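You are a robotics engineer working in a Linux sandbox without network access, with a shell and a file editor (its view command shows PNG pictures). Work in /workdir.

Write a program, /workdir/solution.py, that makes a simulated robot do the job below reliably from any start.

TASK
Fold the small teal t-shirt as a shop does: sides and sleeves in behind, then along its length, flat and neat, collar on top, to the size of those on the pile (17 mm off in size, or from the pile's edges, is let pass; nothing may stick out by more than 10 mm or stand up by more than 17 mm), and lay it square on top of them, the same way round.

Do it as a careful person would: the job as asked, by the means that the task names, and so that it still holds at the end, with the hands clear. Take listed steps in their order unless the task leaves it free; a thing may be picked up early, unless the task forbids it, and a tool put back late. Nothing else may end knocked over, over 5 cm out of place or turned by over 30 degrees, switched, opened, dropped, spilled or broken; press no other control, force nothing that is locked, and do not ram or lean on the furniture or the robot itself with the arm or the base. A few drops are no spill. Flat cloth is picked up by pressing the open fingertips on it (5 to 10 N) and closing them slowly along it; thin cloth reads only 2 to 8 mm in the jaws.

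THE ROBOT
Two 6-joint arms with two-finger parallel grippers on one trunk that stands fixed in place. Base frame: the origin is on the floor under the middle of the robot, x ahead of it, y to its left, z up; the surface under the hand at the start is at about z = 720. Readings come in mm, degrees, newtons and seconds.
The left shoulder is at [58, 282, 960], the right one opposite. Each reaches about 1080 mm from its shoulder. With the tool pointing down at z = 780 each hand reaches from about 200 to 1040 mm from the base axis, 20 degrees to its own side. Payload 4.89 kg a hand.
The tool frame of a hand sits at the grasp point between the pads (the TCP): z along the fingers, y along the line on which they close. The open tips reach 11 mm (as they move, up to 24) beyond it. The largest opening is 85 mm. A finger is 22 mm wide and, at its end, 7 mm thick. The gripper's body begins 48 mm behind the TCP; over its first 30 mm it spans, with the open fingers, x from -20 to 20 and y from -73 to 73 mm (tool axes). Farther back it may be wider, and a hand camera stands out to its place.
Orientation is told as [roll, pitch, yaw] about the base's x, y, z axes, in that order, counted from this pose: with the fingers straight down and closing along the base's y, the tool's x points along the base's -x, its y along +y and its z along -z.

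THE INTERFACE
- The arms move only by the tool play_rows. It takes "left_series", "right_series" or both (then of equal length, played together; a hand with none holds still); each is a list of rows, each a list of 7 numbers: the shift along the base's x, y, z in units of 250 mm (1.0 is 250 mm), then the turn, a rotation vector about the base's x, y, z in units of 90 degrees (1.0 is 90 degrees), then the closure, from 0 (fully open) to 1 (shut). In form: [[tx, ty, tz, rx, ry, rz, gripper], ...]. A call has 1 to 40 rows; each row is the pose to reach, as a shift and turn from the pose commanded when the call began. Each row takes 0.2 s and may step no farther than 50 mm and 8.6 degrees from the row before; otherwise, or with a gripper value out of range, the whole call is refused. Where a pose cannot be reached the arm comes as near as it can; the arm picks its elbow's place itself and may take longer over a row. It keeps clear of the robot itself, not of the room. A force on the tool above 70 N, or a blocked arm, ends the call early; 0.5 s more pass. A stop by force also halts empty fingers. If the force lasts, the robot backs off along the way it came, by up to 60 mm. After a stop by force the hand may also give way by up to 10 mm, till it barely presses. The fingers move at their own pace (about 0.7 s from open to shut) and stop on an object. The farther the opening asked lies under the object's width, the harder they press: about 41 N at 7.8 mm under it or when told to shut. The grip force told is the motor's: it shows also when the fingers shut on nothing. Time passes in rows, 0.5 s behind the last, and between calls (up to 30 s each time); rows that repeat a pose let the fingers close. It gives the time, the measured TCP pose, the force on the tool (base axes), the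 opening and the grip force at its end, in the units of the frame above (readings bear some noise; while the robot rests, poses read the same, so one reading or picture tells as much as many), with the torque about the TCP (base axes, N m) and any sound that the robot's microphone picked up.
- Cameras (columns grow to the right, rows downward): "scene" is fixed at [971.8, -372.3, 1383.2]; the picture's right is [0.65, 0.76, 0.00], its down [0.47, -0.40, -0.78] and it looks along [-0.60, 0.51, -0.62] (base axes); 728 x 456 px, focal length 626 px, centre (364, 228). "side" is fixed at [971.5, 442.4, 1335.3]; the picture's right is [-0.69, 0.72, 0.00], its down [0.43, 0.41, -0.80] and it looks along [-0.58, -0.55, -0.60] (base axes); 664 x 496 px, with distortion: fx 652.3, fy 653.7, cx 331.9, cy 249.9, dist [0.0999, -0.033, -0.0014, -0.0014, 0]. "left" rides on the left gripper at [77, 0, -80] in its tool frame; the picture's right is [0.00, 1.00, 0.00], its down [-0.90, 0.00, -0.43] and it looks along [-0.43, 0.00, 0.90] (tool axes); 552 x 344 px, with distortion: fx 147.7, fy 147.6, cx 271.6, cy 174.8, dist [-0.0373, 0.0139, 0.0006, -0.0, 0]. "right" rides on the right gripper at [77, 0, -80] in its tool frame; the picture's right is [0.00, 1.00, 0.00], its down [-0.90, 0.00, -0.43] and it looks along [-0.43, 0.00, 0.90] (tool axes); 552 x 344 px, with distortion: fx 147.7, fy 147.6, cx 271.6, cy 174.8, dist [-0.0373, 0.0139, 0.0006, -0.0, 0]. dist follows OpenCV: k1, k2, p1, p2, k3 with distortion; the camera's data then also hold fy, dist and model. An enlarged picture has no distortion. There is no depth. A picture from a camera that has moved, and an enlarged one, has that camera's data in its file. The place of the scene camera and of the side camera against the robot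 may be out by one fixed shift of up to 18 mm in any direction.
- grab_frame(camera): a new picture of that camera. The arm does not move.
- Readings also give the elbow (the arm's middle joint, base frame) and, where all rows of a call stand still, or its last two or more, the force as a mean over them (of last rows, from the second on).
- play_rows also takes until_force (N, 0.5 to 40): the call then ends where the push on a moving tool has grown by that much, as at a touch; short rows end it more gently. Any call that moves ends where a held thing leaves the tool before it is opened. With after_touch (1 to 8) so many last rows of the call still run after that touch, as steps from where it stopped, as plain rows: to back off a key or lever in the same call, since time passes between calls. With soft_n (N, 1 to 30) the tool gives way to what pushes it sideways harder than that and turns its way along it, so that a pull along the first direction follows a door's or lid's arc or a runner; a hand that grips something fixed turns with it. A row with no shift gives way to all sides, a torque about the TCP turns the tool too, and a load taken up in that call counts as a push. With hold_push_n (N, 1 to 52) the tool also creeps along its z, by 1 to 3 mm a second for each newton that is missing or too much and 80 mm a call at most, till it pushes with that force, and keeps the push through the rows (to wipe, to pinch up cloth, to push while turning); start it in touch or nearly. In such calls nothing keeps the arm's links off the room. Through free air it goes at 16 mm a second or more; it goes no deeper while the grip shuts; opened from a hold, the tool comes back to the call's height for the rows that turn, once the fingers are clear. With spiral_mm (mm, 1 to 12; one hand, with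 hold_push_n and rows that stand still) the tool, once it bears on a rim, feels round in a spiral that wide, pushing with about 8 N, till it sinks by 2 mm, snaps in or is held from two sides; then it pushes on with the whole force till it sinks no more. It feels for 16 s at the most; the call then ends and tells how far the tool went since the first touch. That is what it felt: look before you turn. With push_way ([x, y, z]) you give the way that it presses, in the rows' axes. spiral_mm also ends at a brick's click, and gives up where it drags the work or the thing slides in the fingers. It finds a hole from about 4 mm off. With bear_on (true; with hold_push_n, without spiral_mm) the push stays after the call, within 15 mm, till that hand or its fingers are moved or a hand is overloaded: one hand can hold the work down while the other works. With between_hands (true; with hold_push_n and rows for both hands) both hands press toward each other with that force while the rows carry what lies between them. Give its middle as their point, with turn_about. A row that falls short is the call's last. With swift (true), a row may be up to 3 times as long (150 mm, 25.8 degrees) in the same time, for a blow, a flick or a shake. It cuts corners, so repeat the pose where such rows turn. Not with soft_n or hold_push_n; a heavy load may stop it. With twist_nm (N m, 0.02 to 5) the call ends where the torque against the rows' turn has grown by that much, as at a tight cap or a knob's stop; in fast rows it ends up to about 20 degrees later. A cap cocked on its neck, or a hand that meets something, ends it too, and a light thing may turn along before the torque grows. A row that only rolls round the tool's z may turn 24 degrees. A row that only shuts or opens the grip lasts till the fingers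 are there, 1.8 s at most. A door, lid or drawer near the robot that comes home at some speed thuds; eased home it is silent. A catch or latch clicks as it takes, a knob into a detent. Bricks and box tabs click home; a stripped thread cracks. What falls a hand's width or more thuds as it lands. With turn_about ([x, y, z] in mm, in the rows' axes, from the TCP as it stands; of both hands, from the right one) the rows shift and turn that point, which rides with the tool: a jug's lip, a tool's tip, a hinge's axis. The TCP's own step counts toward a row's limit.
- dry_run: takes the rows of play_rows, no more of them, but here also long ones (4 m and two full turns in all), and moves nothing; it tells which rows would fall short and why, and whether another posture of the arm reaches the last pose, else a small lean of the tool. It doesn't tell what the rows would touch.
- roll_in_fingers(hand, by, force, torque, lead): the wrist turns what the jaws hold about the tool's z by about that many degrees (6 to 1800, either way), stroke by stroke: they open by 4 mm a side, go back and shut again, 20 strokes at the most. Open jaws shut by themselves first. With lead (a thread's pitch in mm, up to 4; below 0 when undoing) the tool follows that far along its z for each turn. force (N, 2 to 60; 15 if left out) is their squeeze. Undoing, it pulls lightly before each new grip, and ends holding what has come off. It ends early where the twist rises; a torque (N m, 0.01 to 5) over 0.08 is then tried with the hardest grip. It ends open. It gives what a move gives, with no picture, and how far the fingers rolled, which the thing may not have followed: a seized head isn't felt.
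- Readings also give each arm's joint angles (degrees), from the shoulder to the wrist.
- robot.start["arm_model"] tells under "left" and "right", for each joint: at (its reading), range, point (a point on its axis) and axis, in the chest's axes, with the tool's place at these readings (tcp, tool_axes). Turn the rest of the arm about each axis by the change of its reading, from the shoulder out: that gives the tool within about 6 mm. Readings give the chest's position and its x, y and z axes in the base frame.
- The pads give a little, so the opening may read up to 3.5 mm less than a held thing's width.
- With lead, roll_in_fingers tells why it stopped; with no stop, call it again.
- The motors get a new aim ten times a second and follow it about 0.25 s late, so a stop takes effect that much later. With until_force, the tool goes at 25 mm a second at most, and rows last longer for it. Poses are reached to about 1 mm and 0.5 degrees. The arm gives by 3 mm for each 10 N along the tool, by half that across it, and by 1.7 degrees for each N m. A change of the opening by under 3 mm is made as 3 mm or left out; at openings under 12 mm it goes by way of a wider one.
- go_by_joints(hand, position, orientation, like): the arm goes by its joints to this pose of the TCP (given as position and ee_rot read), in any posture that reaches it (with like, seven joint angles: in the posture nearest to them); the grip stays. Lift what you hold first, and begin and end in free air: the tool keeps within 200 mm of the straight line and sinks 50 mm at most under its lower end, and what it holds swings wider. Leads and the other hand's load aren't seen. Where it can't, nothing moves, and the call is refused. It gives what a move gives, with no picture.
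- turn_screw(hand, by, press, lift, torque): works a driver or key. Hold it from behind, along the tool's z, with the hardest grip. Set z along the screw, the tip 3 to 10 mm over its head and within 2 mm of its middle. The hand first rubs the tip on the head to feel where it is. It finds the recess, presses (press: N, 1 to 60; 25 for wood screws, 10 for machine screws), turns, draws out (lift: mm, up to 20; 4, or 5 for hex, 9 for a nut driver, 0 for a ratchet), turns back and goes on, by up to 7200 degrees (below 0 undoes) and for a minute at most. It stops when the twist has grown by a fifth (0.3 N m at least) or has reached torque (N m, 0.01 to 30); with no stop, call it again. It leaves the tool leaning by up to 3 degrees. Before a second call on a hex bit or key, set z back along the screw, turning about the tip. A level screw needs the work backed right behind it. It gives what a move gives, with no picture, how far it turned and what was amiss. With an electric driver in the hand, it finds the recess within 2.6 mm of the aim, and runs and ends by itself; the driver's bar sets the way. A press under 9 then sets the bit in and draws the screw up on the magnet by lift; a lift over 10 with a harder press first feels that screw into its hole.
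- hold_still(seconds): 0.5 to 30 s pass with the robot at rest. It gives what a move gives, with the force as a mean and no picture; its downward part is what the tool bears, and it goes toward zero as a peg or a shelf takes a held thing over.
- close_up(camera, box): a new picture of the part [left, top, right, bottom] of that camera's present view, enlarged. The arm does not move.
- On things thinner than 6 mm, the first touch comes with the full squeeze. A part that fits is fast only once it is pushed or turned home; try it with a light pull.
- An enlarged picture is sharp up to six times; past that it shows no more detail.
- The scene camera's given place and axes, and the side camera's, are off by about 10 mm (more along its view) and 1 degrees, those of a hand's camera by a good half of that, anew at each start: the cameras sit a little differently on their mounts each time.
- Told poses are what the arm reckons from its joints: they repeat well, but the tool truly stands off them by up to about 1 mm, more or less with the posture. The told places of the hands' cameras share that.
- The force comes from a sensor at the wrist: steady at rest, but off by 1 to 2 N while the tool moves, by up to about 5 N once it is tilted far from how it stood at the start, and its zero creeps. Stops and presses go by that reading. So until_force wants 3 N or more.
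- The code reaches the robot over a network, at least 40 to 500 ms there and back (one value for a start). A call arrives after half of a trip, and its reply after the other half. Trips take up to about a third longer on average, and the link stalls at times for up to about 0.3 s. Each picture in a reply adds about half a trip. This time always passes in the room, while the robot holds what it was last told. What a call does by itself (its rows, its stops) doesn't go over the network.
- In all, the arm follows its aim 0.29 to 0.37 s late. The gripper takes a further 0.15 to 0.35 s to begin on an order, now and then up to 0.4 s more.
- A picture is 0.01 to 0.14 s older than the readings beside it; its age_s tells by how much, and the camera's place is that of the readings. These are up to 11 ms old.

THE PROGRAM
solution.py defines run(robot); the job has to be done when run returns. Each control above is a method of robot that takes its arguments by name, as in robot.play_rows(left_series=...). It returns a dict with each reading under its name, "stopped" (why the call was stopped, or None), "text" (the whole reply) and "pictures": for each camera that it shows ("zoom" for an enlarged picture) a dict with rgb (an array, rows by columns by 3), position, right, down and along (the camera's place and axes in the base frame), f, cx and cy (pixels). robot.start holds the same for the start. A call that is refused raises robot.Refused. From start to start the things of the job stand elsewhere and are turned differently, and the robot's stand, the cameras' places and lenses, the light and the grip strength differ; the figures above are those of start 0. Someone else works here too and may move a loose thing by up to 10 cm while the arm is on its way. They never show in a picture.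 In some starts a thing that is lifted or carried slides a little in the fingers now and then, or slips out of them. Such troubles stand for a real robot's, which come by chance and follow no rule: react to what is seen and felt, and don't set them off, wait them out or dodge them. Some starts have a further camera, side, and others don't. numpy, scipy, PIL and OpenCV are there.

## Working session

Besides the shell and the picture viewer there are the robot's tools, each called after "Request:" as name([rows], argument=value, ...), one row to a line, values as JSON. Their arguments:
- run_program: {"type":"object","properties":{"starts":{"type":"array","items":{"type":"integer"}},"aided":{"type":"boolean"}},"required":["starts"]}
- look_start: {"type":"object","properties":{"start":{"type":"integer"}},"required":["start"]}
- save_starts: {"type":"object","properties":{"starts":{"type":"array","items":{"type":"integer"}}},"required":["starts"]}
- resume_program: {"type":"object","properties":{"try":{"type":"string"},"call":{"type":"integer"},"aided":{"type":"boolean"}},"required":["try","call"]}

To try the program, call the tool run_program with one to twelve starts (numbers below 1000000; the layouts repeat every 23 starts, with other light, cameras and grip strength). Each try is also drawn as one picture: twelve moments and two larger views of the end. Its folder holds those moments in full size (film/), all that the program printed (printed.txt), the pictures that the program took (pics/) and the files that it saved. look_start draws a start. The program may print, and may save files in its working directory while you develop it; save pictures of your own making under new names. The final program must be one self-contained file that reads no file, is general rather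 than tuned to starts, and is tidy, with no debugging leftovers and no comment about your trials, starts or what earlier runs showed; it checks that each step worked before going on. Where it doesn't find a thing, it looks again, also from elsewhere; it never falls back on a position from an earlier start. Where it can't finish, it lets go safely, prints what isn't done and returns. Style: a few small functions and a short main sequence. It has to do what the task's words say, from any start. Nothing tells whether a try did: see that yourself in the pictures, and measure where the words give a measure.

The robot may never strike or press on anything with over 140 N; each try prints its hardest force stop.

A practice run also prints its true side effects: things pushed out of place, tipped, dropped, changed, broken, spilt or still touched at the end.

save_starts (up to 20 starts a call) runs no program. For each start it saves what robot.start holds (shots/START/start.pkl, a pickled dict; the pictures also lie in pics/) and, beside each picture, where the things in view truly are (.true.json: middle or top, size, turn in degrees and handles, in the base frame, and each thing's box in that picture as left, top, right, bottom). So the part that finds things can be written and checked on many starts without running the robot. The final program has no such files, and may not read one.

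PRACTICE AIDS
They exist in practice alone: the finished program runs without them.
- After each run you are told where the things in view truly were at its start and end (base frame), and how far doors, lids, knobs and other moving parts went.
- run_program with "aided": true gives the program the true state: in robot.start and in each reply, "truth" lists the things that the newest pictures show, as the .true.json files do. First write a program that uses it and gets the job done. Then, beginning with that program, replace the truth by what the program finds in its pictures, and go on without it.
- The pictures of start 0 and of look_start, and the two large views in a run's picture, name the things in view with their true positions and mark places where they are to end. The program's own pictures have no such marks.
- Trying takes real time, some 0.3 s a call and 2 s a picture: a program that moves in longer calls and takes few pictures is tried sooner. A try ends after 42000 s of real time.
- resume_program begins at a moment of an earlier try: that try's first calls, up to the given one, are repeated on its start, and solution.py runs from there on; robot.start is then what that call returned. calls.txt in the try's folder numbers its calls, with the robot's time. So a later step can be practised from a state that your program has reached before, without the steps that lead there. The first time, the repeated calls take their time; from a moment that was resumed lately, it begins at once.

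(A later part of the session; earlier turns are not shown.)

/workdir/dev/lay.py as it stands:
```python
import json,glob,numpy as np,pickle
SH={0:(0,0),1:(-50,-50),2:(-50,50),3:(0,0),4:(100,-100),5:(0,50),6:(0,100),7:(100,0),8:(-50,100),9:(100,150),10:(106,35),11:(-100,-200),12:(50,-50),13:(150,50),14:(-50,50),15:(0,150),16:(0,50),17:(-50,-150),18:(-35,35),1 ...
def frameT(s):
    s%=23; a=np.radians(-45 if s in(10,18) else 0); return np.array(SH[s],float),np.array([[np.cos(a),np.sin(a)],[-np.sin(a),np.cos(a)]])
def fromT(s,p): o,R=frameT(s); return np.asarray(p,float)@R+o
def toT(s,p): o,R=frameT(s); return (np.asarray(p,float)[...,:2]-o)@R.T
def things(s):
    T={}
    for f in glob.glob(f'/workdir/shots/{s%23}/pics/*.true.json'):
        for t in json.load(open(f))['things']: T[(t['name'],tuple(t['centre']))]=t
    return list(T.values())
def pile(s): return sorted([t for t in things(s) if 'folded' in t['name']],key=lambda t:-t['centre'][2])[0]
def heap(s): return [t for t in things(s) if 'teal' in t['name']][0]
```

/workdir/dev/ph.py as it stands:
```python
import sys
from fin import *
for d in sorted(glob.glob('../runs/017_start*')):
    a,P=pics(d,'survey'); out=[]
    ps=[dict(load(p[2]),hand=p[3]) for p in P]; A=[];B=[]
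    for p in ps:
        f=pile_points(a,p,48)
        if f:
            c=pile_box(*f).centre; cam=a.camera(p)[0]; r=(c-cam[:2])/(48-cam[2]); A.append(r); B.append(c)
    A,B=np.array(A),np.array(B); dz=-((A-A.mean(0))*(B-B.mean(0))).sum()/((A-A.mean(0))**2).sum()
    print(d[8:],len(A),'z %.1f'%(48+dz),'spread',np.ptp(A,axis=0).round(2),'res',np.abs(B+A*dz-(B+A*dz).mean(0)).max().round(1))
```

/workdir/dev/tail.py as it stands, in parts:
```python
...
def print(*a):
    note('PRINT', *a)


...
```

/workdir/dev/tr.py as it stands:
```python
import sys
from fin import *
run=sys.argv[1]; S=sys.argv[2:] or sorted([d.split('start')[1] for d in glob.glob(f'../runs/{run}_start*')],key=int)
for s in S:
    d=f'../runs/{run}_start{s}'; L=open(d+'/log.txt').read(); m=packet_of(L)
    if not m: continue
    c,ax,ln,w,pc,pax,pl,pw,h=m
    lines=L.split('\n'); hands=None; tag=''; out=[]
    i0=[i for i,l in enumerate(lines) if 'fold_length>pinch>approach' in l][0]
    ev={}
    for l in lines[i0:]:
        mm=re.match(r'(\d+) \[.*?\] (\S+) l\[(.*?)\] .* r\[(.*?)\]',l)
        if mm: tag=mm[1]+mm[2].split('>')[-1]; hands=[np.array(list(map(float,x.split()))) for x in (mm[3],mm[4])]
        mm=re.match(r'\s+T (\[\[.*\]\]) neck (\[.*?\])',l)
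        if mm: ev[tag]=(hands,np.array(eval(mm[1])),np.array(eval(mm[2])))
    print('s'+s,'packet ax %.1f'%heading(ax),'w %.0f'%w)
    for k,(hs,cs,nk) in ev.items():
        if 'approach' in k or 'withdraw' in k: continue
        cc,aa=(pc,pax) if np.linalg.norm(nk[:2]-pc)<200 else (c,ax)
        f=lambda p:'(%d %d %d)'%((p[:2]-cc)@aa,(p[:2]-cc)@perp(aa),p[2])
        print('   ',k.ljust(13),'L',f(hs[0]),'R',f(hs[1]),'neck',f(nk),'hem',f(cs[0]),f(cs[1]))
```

```bash
cd /workdir/dev; python3 fin.py 017; cp v.png v2.png; python3 lk.py 017 2,4,6 2 6 0 1 2 4 5 6; python3 pr.py 017 | head -70
```

```text
st   [ 50  80 120 160 200 240 280 330 380 420]
s0 {} neck 8  excess [155, 85, 85, 88, 90, 153, 90]
  L1   82   83   84   86   89   90   87   88   89   98
  L    82   85   86   86   89   90   89   88   89   98
  R    87   86   89   94   94   95   94   95  114  103   W  170  172  176  180  184  186  184  184  204  202
  pk   92   85   88   88   89 |  129  114  113  107  102   W  222  200  202  196  192
s1 {'station': 100} neck 1  excess [155, 102, 86, 81, 79, 152, 92]
  L1   91   89   83   80   79   79   78   77   74   70
  L    87   85   83   80   79   79   78   77   74   68
  R    89   91   91   92   92   93  101  116  128  100   W  176  176  174  172  172  172  180  194  202  168
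  pk  107  101   95   92   87 |  111  111  113  114  108   W  218  212  208  206  196
s2 {'station': 130} neck -2  excess [161, 96, 94, 88, 84, 159, 102]
  L1   91   94   91   87   84   83   80   73   70   65
  L    91   92   91   87   86   83   80   75   72   65
  R    94   93   93   90   87   88   87   90   95   90   W  186  186  184  178  174  172  168  166  168  156
  pk   89   92   91   89   90 |   98   91   93   94   93   W  188  184  184  184  184
s3 {'station': 160} neck 11  excess [164, 127, 90, 78, 79, 146, 97]
  L1   96   92   83   78   78   79   77   85   90   22
  L    96   90   83   78   78   79   77   83   88    2
  R    96   97   94   96   93   93   96  100  106  103   W  192  188  178  174  172  172  174  184  194  106
  pk   94   90   87   88   80 |  106  109  108  106  103   W  200  200  196  194  184
s4 {'sleeve_station': 338} neck 4  excess [160, 103, 87, 83, 84, 157, 95]
  L1   92   90   83   80   85   84   83   83   82   81
  L    90   88   83   80   85   84   83   83   82   81
  R    88   94   97  100  103  103  101  102  122   93   W  178  182  180  180  188  188  184  186  204  174
  pk   90   86   81   79   81 |  150  136  123  124  121   W  240  222  204  204  202
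s5 {'sleeve_station': 362} neck 1  excess [164, 96, 90, 80, 74, 160, 102]
  L1   96   95   88   82   77   74   73   65   56   51
  L    96   95   88   82   77   74   73   67   58   51
  R    98   96   96   97   96   97   96   98   93   88   W  194  192  184  180  174  172  170  166  152  140
  pk   96   93   88   84   79 |   98   94   98  103  104   W  194  188  186  188  184
s6 {'edge_arc': 62} neck 1  excess [161, 101, 87, 85, 82, 159, 96]
  L1   89   87   85   82   82   82   81   81   78   78
  L    87   87   85   82   82   82   81   81   78   78
  R    94   96   98   97   99   99   96   92  107   93   W  182  184  184  180  182  182  178  174  186  172
  pk   87   89   87   82   80 |  126  114  116  115  111   W  214  204  204  198  192
s9 {} neck -5  excess [161, 102, 85, 83, 82, 159, 97]
  L1   87   86   83   81   84   83   81   77   75   73
  L    87   84   81   81   84   83   81   77   75   73
  R    85   92   97   97   98   97   98   95  113   94   W  172  176  179  179  182  180  180  172  188  168
  pk   85   84   89   85   84 |  107  118  107  109  108   W  193  203  196  195  192
s13 {'narrower': 12} neck -8  excess [158, 108, 79, 78, 80, 159, 99]
  L1   80   80   78   77   79   78   78   79   80   78
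  L    80   78   78   77   79   78   80   79   80   78
  R    94   97   96  100  103  101  102   99  118   96   W  174  176  174  178  182  180  182  178  198  174
  pk   82   86   84   77   77 |  143  129  124  122  115   W  226  216  208  200  192
s18 {} neck 0  excess [161, 100, 87, 84, 84, 158, 105]
  L1   90   87   86   84   85   84   85   86   87   84
  L    88   87   86   84   85   84   85   88   87   84
  R    99   94   89   82   86   95   96   99  116  101   W  188  182  176  166  172  180  182  188  204  186
  pk  122  115  110  104   95 |  113  108   93   88   88   W  236  224  204  192  184
s19 {'station': 130, 'sleeve_station': 362, 'narrower': 12} neck -9  excess [160, 97, 84, 77, 76, 160, 108]
  L1   82   84   79   77   74   76   75   77   74   74
  L    86   86   83   79   78   78   77   77   74   72
  R    91   91   90   88   89   93   92   90  107   91   W  178  178  174  168  168  172  170  168  182  164
  pk   88   88   89   87   86 |  109   93   94   94   95   W  198  182  184  182  182
```

View /workdir/dev/v2.png

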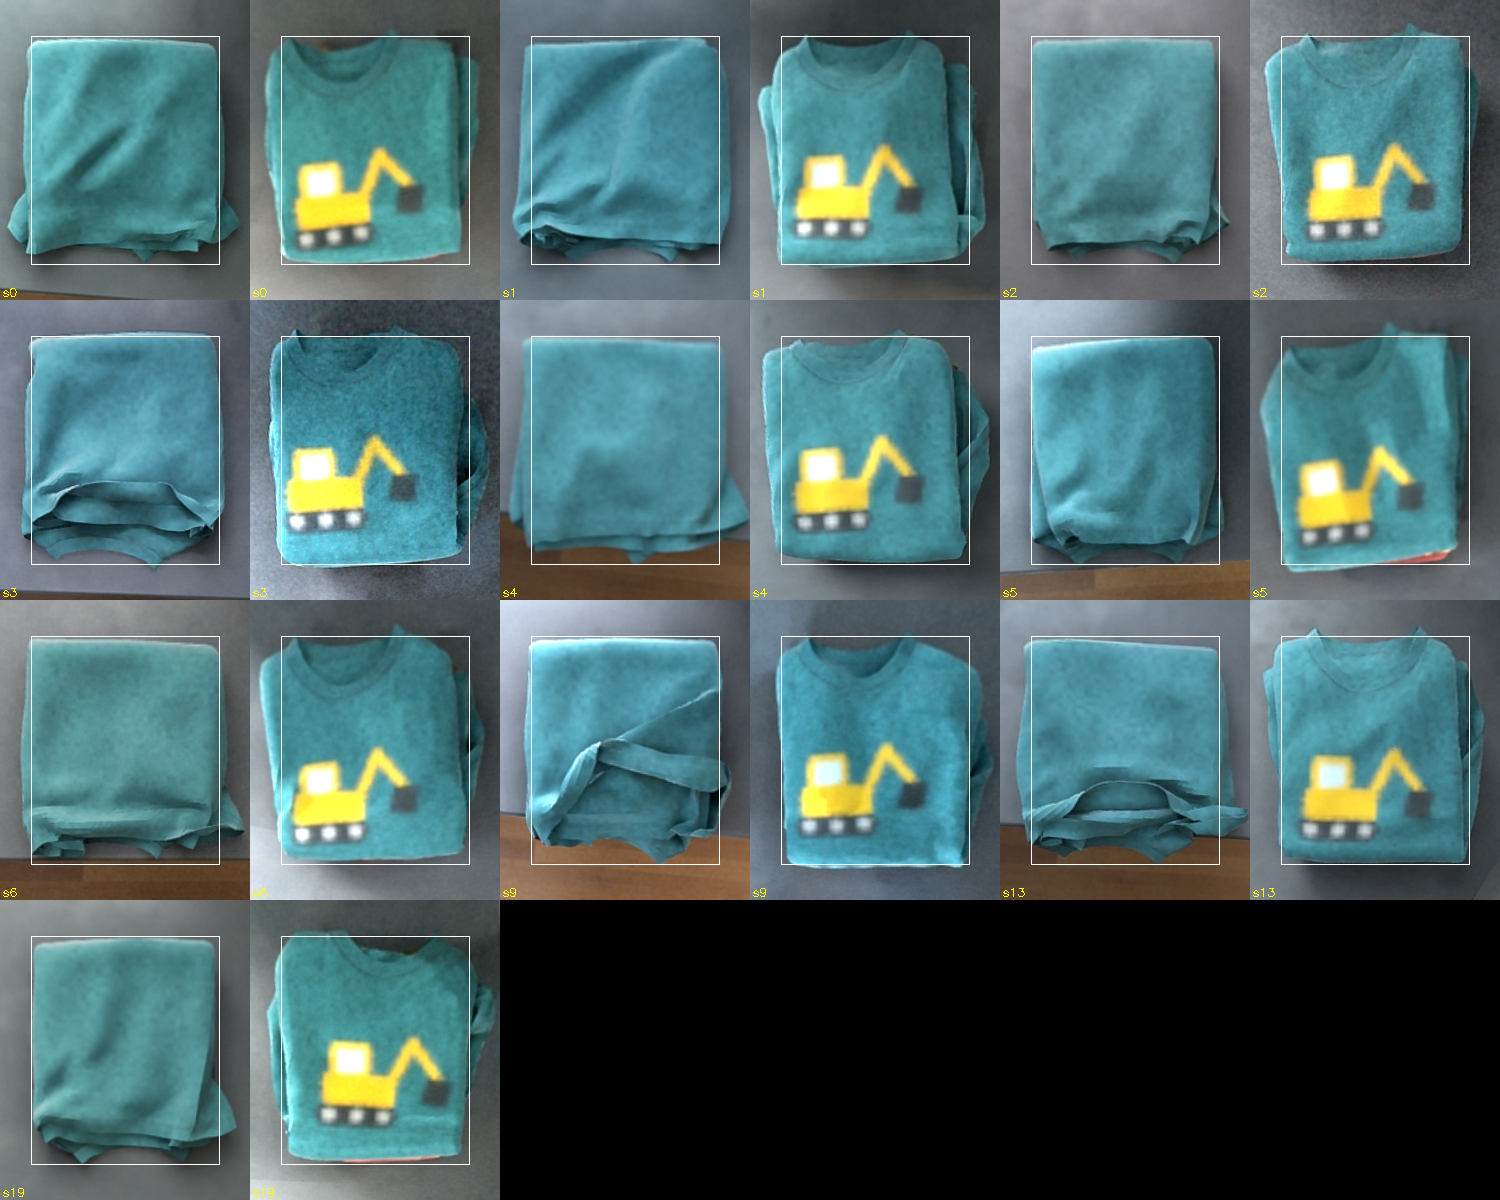

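View /workdir/dev/v.png

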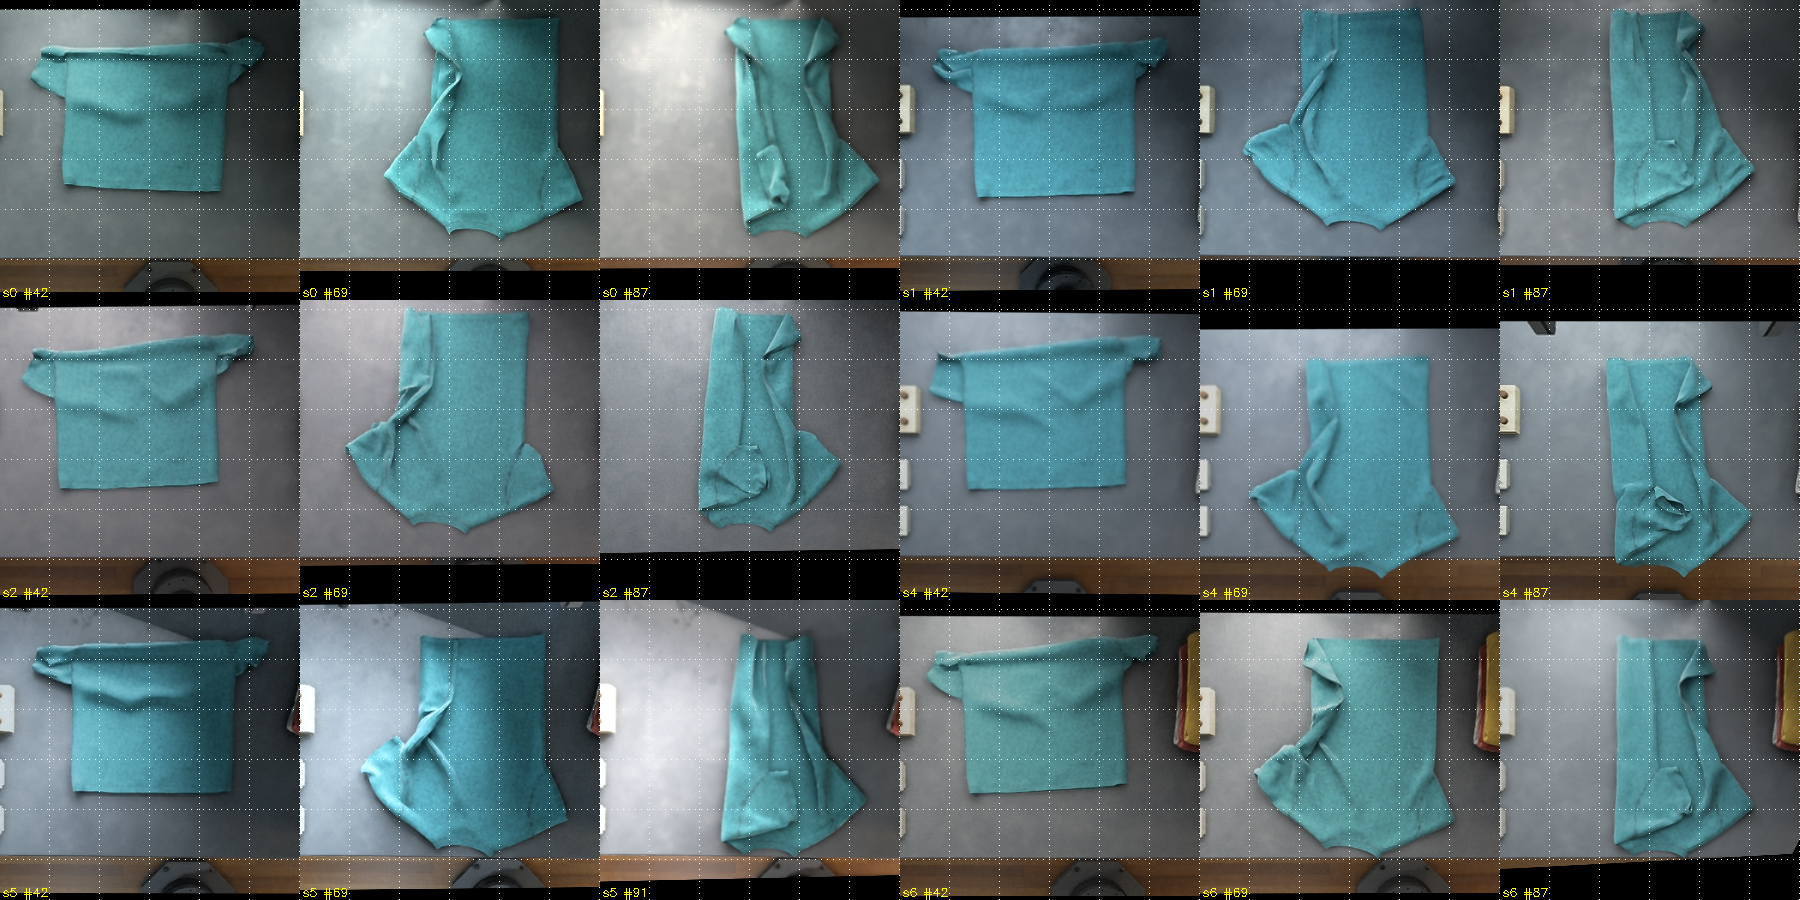

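```bash
cd /workdir/dev; grep -H "left the tool" ../runs/01[3467]_start*/log.txt | cut -c1-250; grep -H PRINT ../runs/01[467]_start*/log.txt | cut -c1-200; python3 ph.py; grep -v '^      T' ../runs/017_start11/log.txt | sed -n 30,50p | cut -c1-260
```

```text
../runs/014_start9/log.txt:51 [4396s t=104.2] turn_by_hem l[152 -99 324 -19 0 0] F[0.2 -0.2 -0.3] w0.0 r[335 -211 323 -31 15 9] F[0.0 -0.4 -0.5] w1.6 stopped in row 17 (left hand): the held thing left the tool; 
../runs/017_start2/log.txt:17 [92s t=27.8] survey>feel_height r[210 -292 109 0 0 0] F[0.2 0.6 -0.5] w4.0 stopped in row 2 (right hand): the held thing left the tool; 
../runs/017_start5/log.txt:83 [4549s t=206.4] fold_sides>fold_side>fold_side>pinch r[334 -177 18 1 0 2] F[0.2 0.4 0.1] w0.0 stopped in row 3 (right hand): the held thing left the tool; 
../runs/017_start0/log.txt:PRINT Not done: the shirt lies on the pile, but is off the pile's size or edges
../runs/017_start1/log.txt:PRINT Not done: the shirt lies on the pile, but is off the pile's size or edges
../runs/017_start11/log.txt:PRINT Not done: the shirt slipped from the fingers
../runs/017_start13/log.txt:PRINT Not done: the shirt lies on the pile, but is off the pile's size or edges
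../runs/017_start18/log.txt:PRINT Not done: an arm was stopped while carrying the shirt
../runs/017_start19/log.txt:PRINT Not done: the shirt lies on the pile, but is off the pile's size or edges
../runs/017_start2/log.txt:PRINT Not done: the shirt lies on the pile, but is off the pile's size or edges
../runs/017_start3/log.txt:PRINT Not done: the shirt lies on the pile, but is off the pile's size or edges
../runs/017_start4/log.txt:PRINT Not done: the shirt lies on the pile, but is off the pile's size or edges
../runs/017_start6/log.txt:PRINT Not done: the shirt lies on the pile, but is off the pile's size or edges
../runs/017_start9/log.txt:PRINT Not done: the shirt lies on the pile, but is off the pile's size or edges
017_start0 5 z 49.1 spread [0.35 0.21] res 0.5
017_start1 5 z 46.2 spread [0.41 0.22] res 1.2
017_start11 3 z 50.2 spread [0.39 0.36] res 0.4
017_start13 5 z 49.4 spread [0.26 0.26] res 1.0
017_start18 6 z 50.4 spread [0.32 0.25] res 1.3
017_start19 4 z 47.9 spread [0.56 0.25] res 0.5
017_start2 5 z 45.0 spread [0.28 0.21] res 0.9
017_start3 4 z 51.9 spread [0.11 0.35] res 0.4
017_start4 6 z 50.6 spread [0.31 0.23] res 0.6
017_start5 4 z 51.7 spread [0.24 0.23] res 0.9
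017_start6 6 z 51.0 spread [0.33 0.24] res 1.4
017_start9 3 z 47.6 spread [0.2  0.32] res 0.7
20 [105s t=33.6] spread>look>view_from>approach l[250 385 300 0 0 0] F[0.0 -0.7 0.2] w85.3 r[271 -78 329 0 0 0] F[-0.1 -0.7 0.1] w85.3  
21 close_up right spread>look>view_from
22 [119s t=37.7] spread>open_up>take_heap>pinch>approach l[286 36 111 -84 1 -8] F[0.2 0.4 0.1] w44.7 r[306 -181 110 97 -1 8] F[-0.4 -1.0 0.1] w45.2  
23 [159s t=39.5] spread>open_up>take_heap>pinch l[286 36 1 -84 1 -8] F[0.6 -0.3 0.5] w44.7 r[306 -182 1 97 -1 8] F[-0.2 -1.2 2.4] w45.5  
24 [450s t=45.6] spread>open_up>take_heap>pinch l[287 36 18 -83 1 -8] F[0.2 -0.7 -0.2] w5.5 r[306 -182 17 97 -1 8] F[-0.3 -1.1 -0.5] w6.1  
25 [576s t=48.8] open_up>hang_and_lay l[-1 109 450 -90 0 0] F[0.1 0.1 -0.3] w5.5 r[0 -110 449 90 0 0] F[0.2 -0.2 -0.9] w6.1  
26 [668s t=51.4] spread>open_up>hang_and_lay l[0 147 450 -90 0 0] F[0.3 0.0 -0.1] w2.9 r[0 -147 449 90 0 0] F[0.2 -1.1 -0.7] w6.1 stopped in row 10 (left hand): the force on the tool changed 
27 dry every row is in reach
28 [845s t=56.6] open_up>hang_and_lay l[399 143 7 -90 -15 0] F[0.2 0.2 0.1] w0.0 r[400 -143 8 90 -15 0] F[0.4 -2.3 0.4] w6.1  
PRINT Not done: the shirt slipped from the fingers
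29 [905s t=58.3] _run_code>withdraw l[399 143 8 -90 -15 0] F[0.3 -0.1 1.0] w40.0 r[400 -143 8 90 -15 0] F[0.5 -2.0 -0.3] w40.0  
30 [951s t=62.3] _run_code>withdraw l[250 385 300 0 0 0] F[0.2 0.0 0.0] w85.3 r[249 -385 300 0 0 0] F[0.4 0.0 0.0] w84.7  
```

```bash
cd /workdir/dev; python3 tr.py 017 19 5 2 13; grep -v '^      T' ../runs/017_start19/log.txt | grep 'stack>stack ' | cut -c1-200; cat r5.py; python3 -c "
import lay,numpy as np
for n in range(23):
    p=lay.pile(n); print(n,np.round(p['centre'][:2]),round(p['yaw']),lay.toT(n,p['centre'][:2]).round())"
```

```text
s19 packet ax 0.0 w 182
    104pinch      L (317 64 2) R (312 -71 1) neck (-99 -6 2) hem (302 -3 15) (277 -100 12)
    105pinch      L (305 52 16) R (301 -61 17) neck (-99 -6 2) hem (305 -1 21) (278 -96 24)
    106turn_over  L (-77 57 26) R (-78 -56 26) neck (-99 -6 2) hem (-86 32 6) (-71 -96 35)
    107let_go     L (-101 82 96) R (-102 -80 97) neck (-99 -6 2) hem (-85 32 7) (-80 -104 13)
    115pinch      L (95 78 2) R (95 -66 2) neck (-98 -5 2) hem (-84 33 8) (-79 -103 11)
    116pinch      L (94 79 16) R (95 -66 16) neck (-84 -6 2) hem (-68 33 7) (-64 -102 7)
    117stack      L (28 79 320) R (29 -66 320) neck (36 -13 119) hem (14 42 146) (2 -89 145)
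    118stack      L (41 78 210) R (42 -66 211) neck (101 0 66) hem (67 36 64) (76 -90 63)
    119stack      L (-85 79 80) R (-85 -66 81) neck (89 -7 66) hem (59 40 67) (57 -95 79)
    122let_go     L (-119 79 150) R (-120 -65 151) neck (90 -7 66) hem (59 40 67) (60 -95 78)
    129pat        L (-95 74 71) R (-94 -73 70) neck (90 -7 66) hem (59 40 67) (60 -95 78)
    130pat        L (-94 74 140) R (-93 -74 141) neck (90 -7 65) hem (59 40 67) (60 -95 78)
s5 packet ax -3.9 w 187
    105pinch      L (313 75 4) R (321 -45 1) neck (-101 -4 2) hem (302 41 6) (300 -9 5)
    106pinch      L (302 63 16) R (309 -34 16) neck (-101 -4 2) hem (306 41 11) (303 -8 6)
    107turn_over  L (-85 44 26) R (-81 -51 26) neck (-101 -4 2) hem (-86 21 11) (-77 -28 7)
    108let_go     L (-110 68 96) R (-104 -77 96) neck (-101 -4 2) hem (-86 21 6) (-77 -28 8)
    116pinch      L (84 64 2) R (99 -65 2) neck (-100 -4 2) hem (-85 22 6) (-76 -30 9)
    117pinch      L (84 64 16) R (99 -66 16) neck (-86 -1 2) hem (-71 25 5) (-63 -31 7)
    118stack      L (23 64 323) R (36 -65 323) neck (33 15 125) hem (3 33 154) (16 -56 142)
    119stack      L (-93 65 83) R (-79 -65 82) neck (103 34 64) hem (72 42 76) (94 -74 70)
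    122let_go     L (-129 64 152) R (-114 -67 153) neck (104 33 64) hem (72 42 76) (94 -74 69)
    129pat        L (-93 74 73) R (-93 -74 72) neck (104 34 64) hem (72 42 76) (94 -74 70)
    130pat        L (-93 74 143) R (-93 -74 142) neck (104 33 64) hem (72 42 76) (94 -74 70)
s2 packet ax -1.9 w 184
    101pinch      L (321 62 2) R (316 -73 2) neck (-98 -2 2) hem (311 30 5) (277 -94 23)
    102pinch      L (308 51 16) R (305 -61 16) neck (-98 -2 2) hem (311 28 6) (274 -94 25)
    103turn_over  L (-83 58 27) R (-83 -55 26) neck (-99 -2 2) hem (-85 34 24) (-78 -97 28)
    104let_go     L (-106 82 97) R (-108 -79 97) neck (-98 -2 2) hem (-89 31 20) (-75 -102 22)
    112pinch      L (94 67 3) R (98 -65 3) neck (-98 -1 2) hem (-87 31 20) (-75 -102 20)
    113pinch      L (94 67 16) R (98 -65 16) neck (-86 2 2) hem (-74 33 20) (-63 -101 17)
    114stack      L (27 66 322) R (31 -65 322) neck (31 6 119) hem (-7 56 147) (18 -78 145)
    115stack      L (-87 67 82) R (-82 -66 82) neck (110 14 64) hem (89 37 79) (93 -68 69)
    118let_go     L (-121 67 152) R (-116 -65 152) neck (110 14 64) hem (90 37 78) (93 -68 68)
    125pat        L (-94 73 72) R (-93 -72 72) neck (110 14 64) hem (89 37 78) (93 -68 68)
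    126pat        L (-93 74 142) R (-94 -72 142) neck (110 14 64) hem (90 37 78) (93 -68 68)
s13 packet ax 3.3 w 209
    101pinch      L (318 92 1) R (313 -57 3) neck (-95 13 -13) hem (312 27 16) (266 -93 2)
    102pinch      L (307 81 16) R (301 -45 15) neck (-94 14 -10) hem (314 28 28) (276 -98 19)
    103turn_over  L (-67 74 26) R (-67 -52 26) neck (-95 14 -11) hem (-98 50 12) (-53 -103 49)
    104let_go     L (-90 99 95) R (-92 -75 95) neck (-95 14 -11) hem (-99 50 8) (-59 -113 32)
    112pinch      L (94 67 2) R (92 -64 2) neck (-95 15 -9) hem (-98 51 9) (-57 -116 32)
    113pinch      L (94 67 15) R (90 -64 15) neck (-89 17 0) hem (-85 54 10) (-38 -111 34)
    114stack      L (30 67 320) R (27 -64 320) neck (39 13 122) hem (6 74 132) (-13 -96 144)
    115stack      L (-81 66 79) R (-84 -64 81) neck (108 6 64) hem (96 61 69) (71 -95 29)
    118let_go     L (-116 66 149) R (-118 -64 149) neck (108 6 64) hem (97 61 69) (72 -93 29)
    125pat        L (-95 74 70) R (-95 -73 71) neck (108 6 64) hem (96 61 69) (72 -93 29)
    126pat        L (-93 75 139) R (-95 -73 139) neck (108 6 64) hem (97 61 69) (72 -92 29)
117 [4901s t=231.3] stack>stack l[197 62 320 -90 0 -5] F[-0.3 0.6 0.3] w5.5 r[198 -84 320 90 0 5] F[0.2 0.3 -1.2] w6.5  
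118 [5375s t=240.8] stack>stack l[369 -339 210 -93 37 -24] F[-3.5 -2.0 1.6] w5.5 r[362 -484 211 87 27 -4] F[-0.1 0.2 0.1] w6.0  
119 [5502s t=243.4] stack>stack l[242 -332 80 -93 44 -11] F[-3.8 -2.7 3.2] w5.3 r[235 -477 81 87 45 0] F[-0.1 0.2 -0.8] w6.0  
import sys,numpy as np,lay
from mock2 import links,pts,RAD,SD
from p_base import *
from scipy.optimize import differential_evolution
def cfg(n,hand,along,across,z,lean,flip=0):
    pl=lay.pile(n); ax=toward(pl['yaw']+90); e=lay.fromT(n,(530,0))-lay.fromT(n,(430,0)); ax*=np.sign(ax@e[:2])
    p=pose(pl['centre'][:2]+ax*along+perp(ax)*across,720+z,heading(ax)-90*SD[hand]+180*flip,ax*lean[0]+perp(ax)*lean[1])
    tcp,turn=tool_pose(p[None]); return links(hand,tcp[0],turn.as_matrix()[0])
def score(n,along,z,x,hold=(75,-66),det=False):
    L={h:cfg(n,h,along,hold[i],z,x[2*i:2*i+2]) for i,h in enumerate(SD)}; P={h:pts(L[h][0]) for h in SD}
    D=np.linalg.norm(P['left'][:,None,:,None]-P['right'][None,:,None,:],axis=4).min((2,3))-RAD[:,None]-RAD[None]
    T=lay.toT(n,P['right']); wall=np.where(T[...,0]>385-RAD[:,None],T[...,1]+560-RAD[:,None],1e3).min()
    c=[D.min(),L['left'][1]+10,L['right'][3]-150,wall]
    return (np.round(c),np.unravel_index(D.argmin(),D.shape)) if det else min(c)
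for n in map(int,sys.argv[1:]):
    print('s',n,lay.pile(n)['centre'])
    for along,z,nom in [(140,280,20),(110,290,20),(80,290,20),(50,225,25),(-10,150,35),(-60,88,45),(-88,82,45),(-122,152,45)]:
        f=lambda x:-min(score(n,along,z,x),22)+0.002*((x[0]-nom)**2+x[1]**2+(x[2]-nom)**2+x[3]**2)+max(0,np.hypot(*x[:2])-np.interp(z-62,[0,200],[60,85]))*3
        r=differential_evolution(f,[(-30,80),(-85,30),(-30,70),(-45,45)],maxiter=25,popsize=8,seed=0,polish=False)
        print('  ',along,z,r.x.round(),*score(n,along,z,r.x,det=True))
0 [ 754. -290.] -97 [ 754. -290.]
1 [ 555. -304.] -93 [ 605. -254.]
2 [ 594. -243.] -88 [ 644. -293.]
3 [ 639. -298.] -94 [ 639. -298.]
4 [ 757. -342.] -96 [ 657. -242.]
5 [ 769. -194.] -107 [ 769. -244.]
6 [ 756. -104.] -94 [ 756. -204.]
7 [ 842. -223.] -81 [ 742. -223.]
8 [ 686. -173.] -84 [ 736. -273.]
9 [ 824. -130.] -79 [ 724. -280.]
10 [ 419. -681.] -126 [ 728. -285.]
11 [ 663. -503.] -95 [ 763. -303.]
12 [ 752. -337.] -76 [ 702. -287.]
13 [ 807. -228.] -59 [ 657. -278.]
14 [ 573. -240.] -80 [ 623. -290.]
15 [707. -79.] -57 [ 707. -229.]
16 [ 690. -203.] -70 [ 690. -253.]
17 [ 639. -384.] -117 [ 689. -234.]
18 [ 316. -627.] -134 [ 716. -220.]
19 [ 757. -414.] -93 [ 757. -314.]
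20 [ 767. -172.] -102 [ 667. -222.]
21 [ 650. -293.] -90 [ 700. -243.]
22 [ 683. -360.] -77 [ 633. -310.]
```

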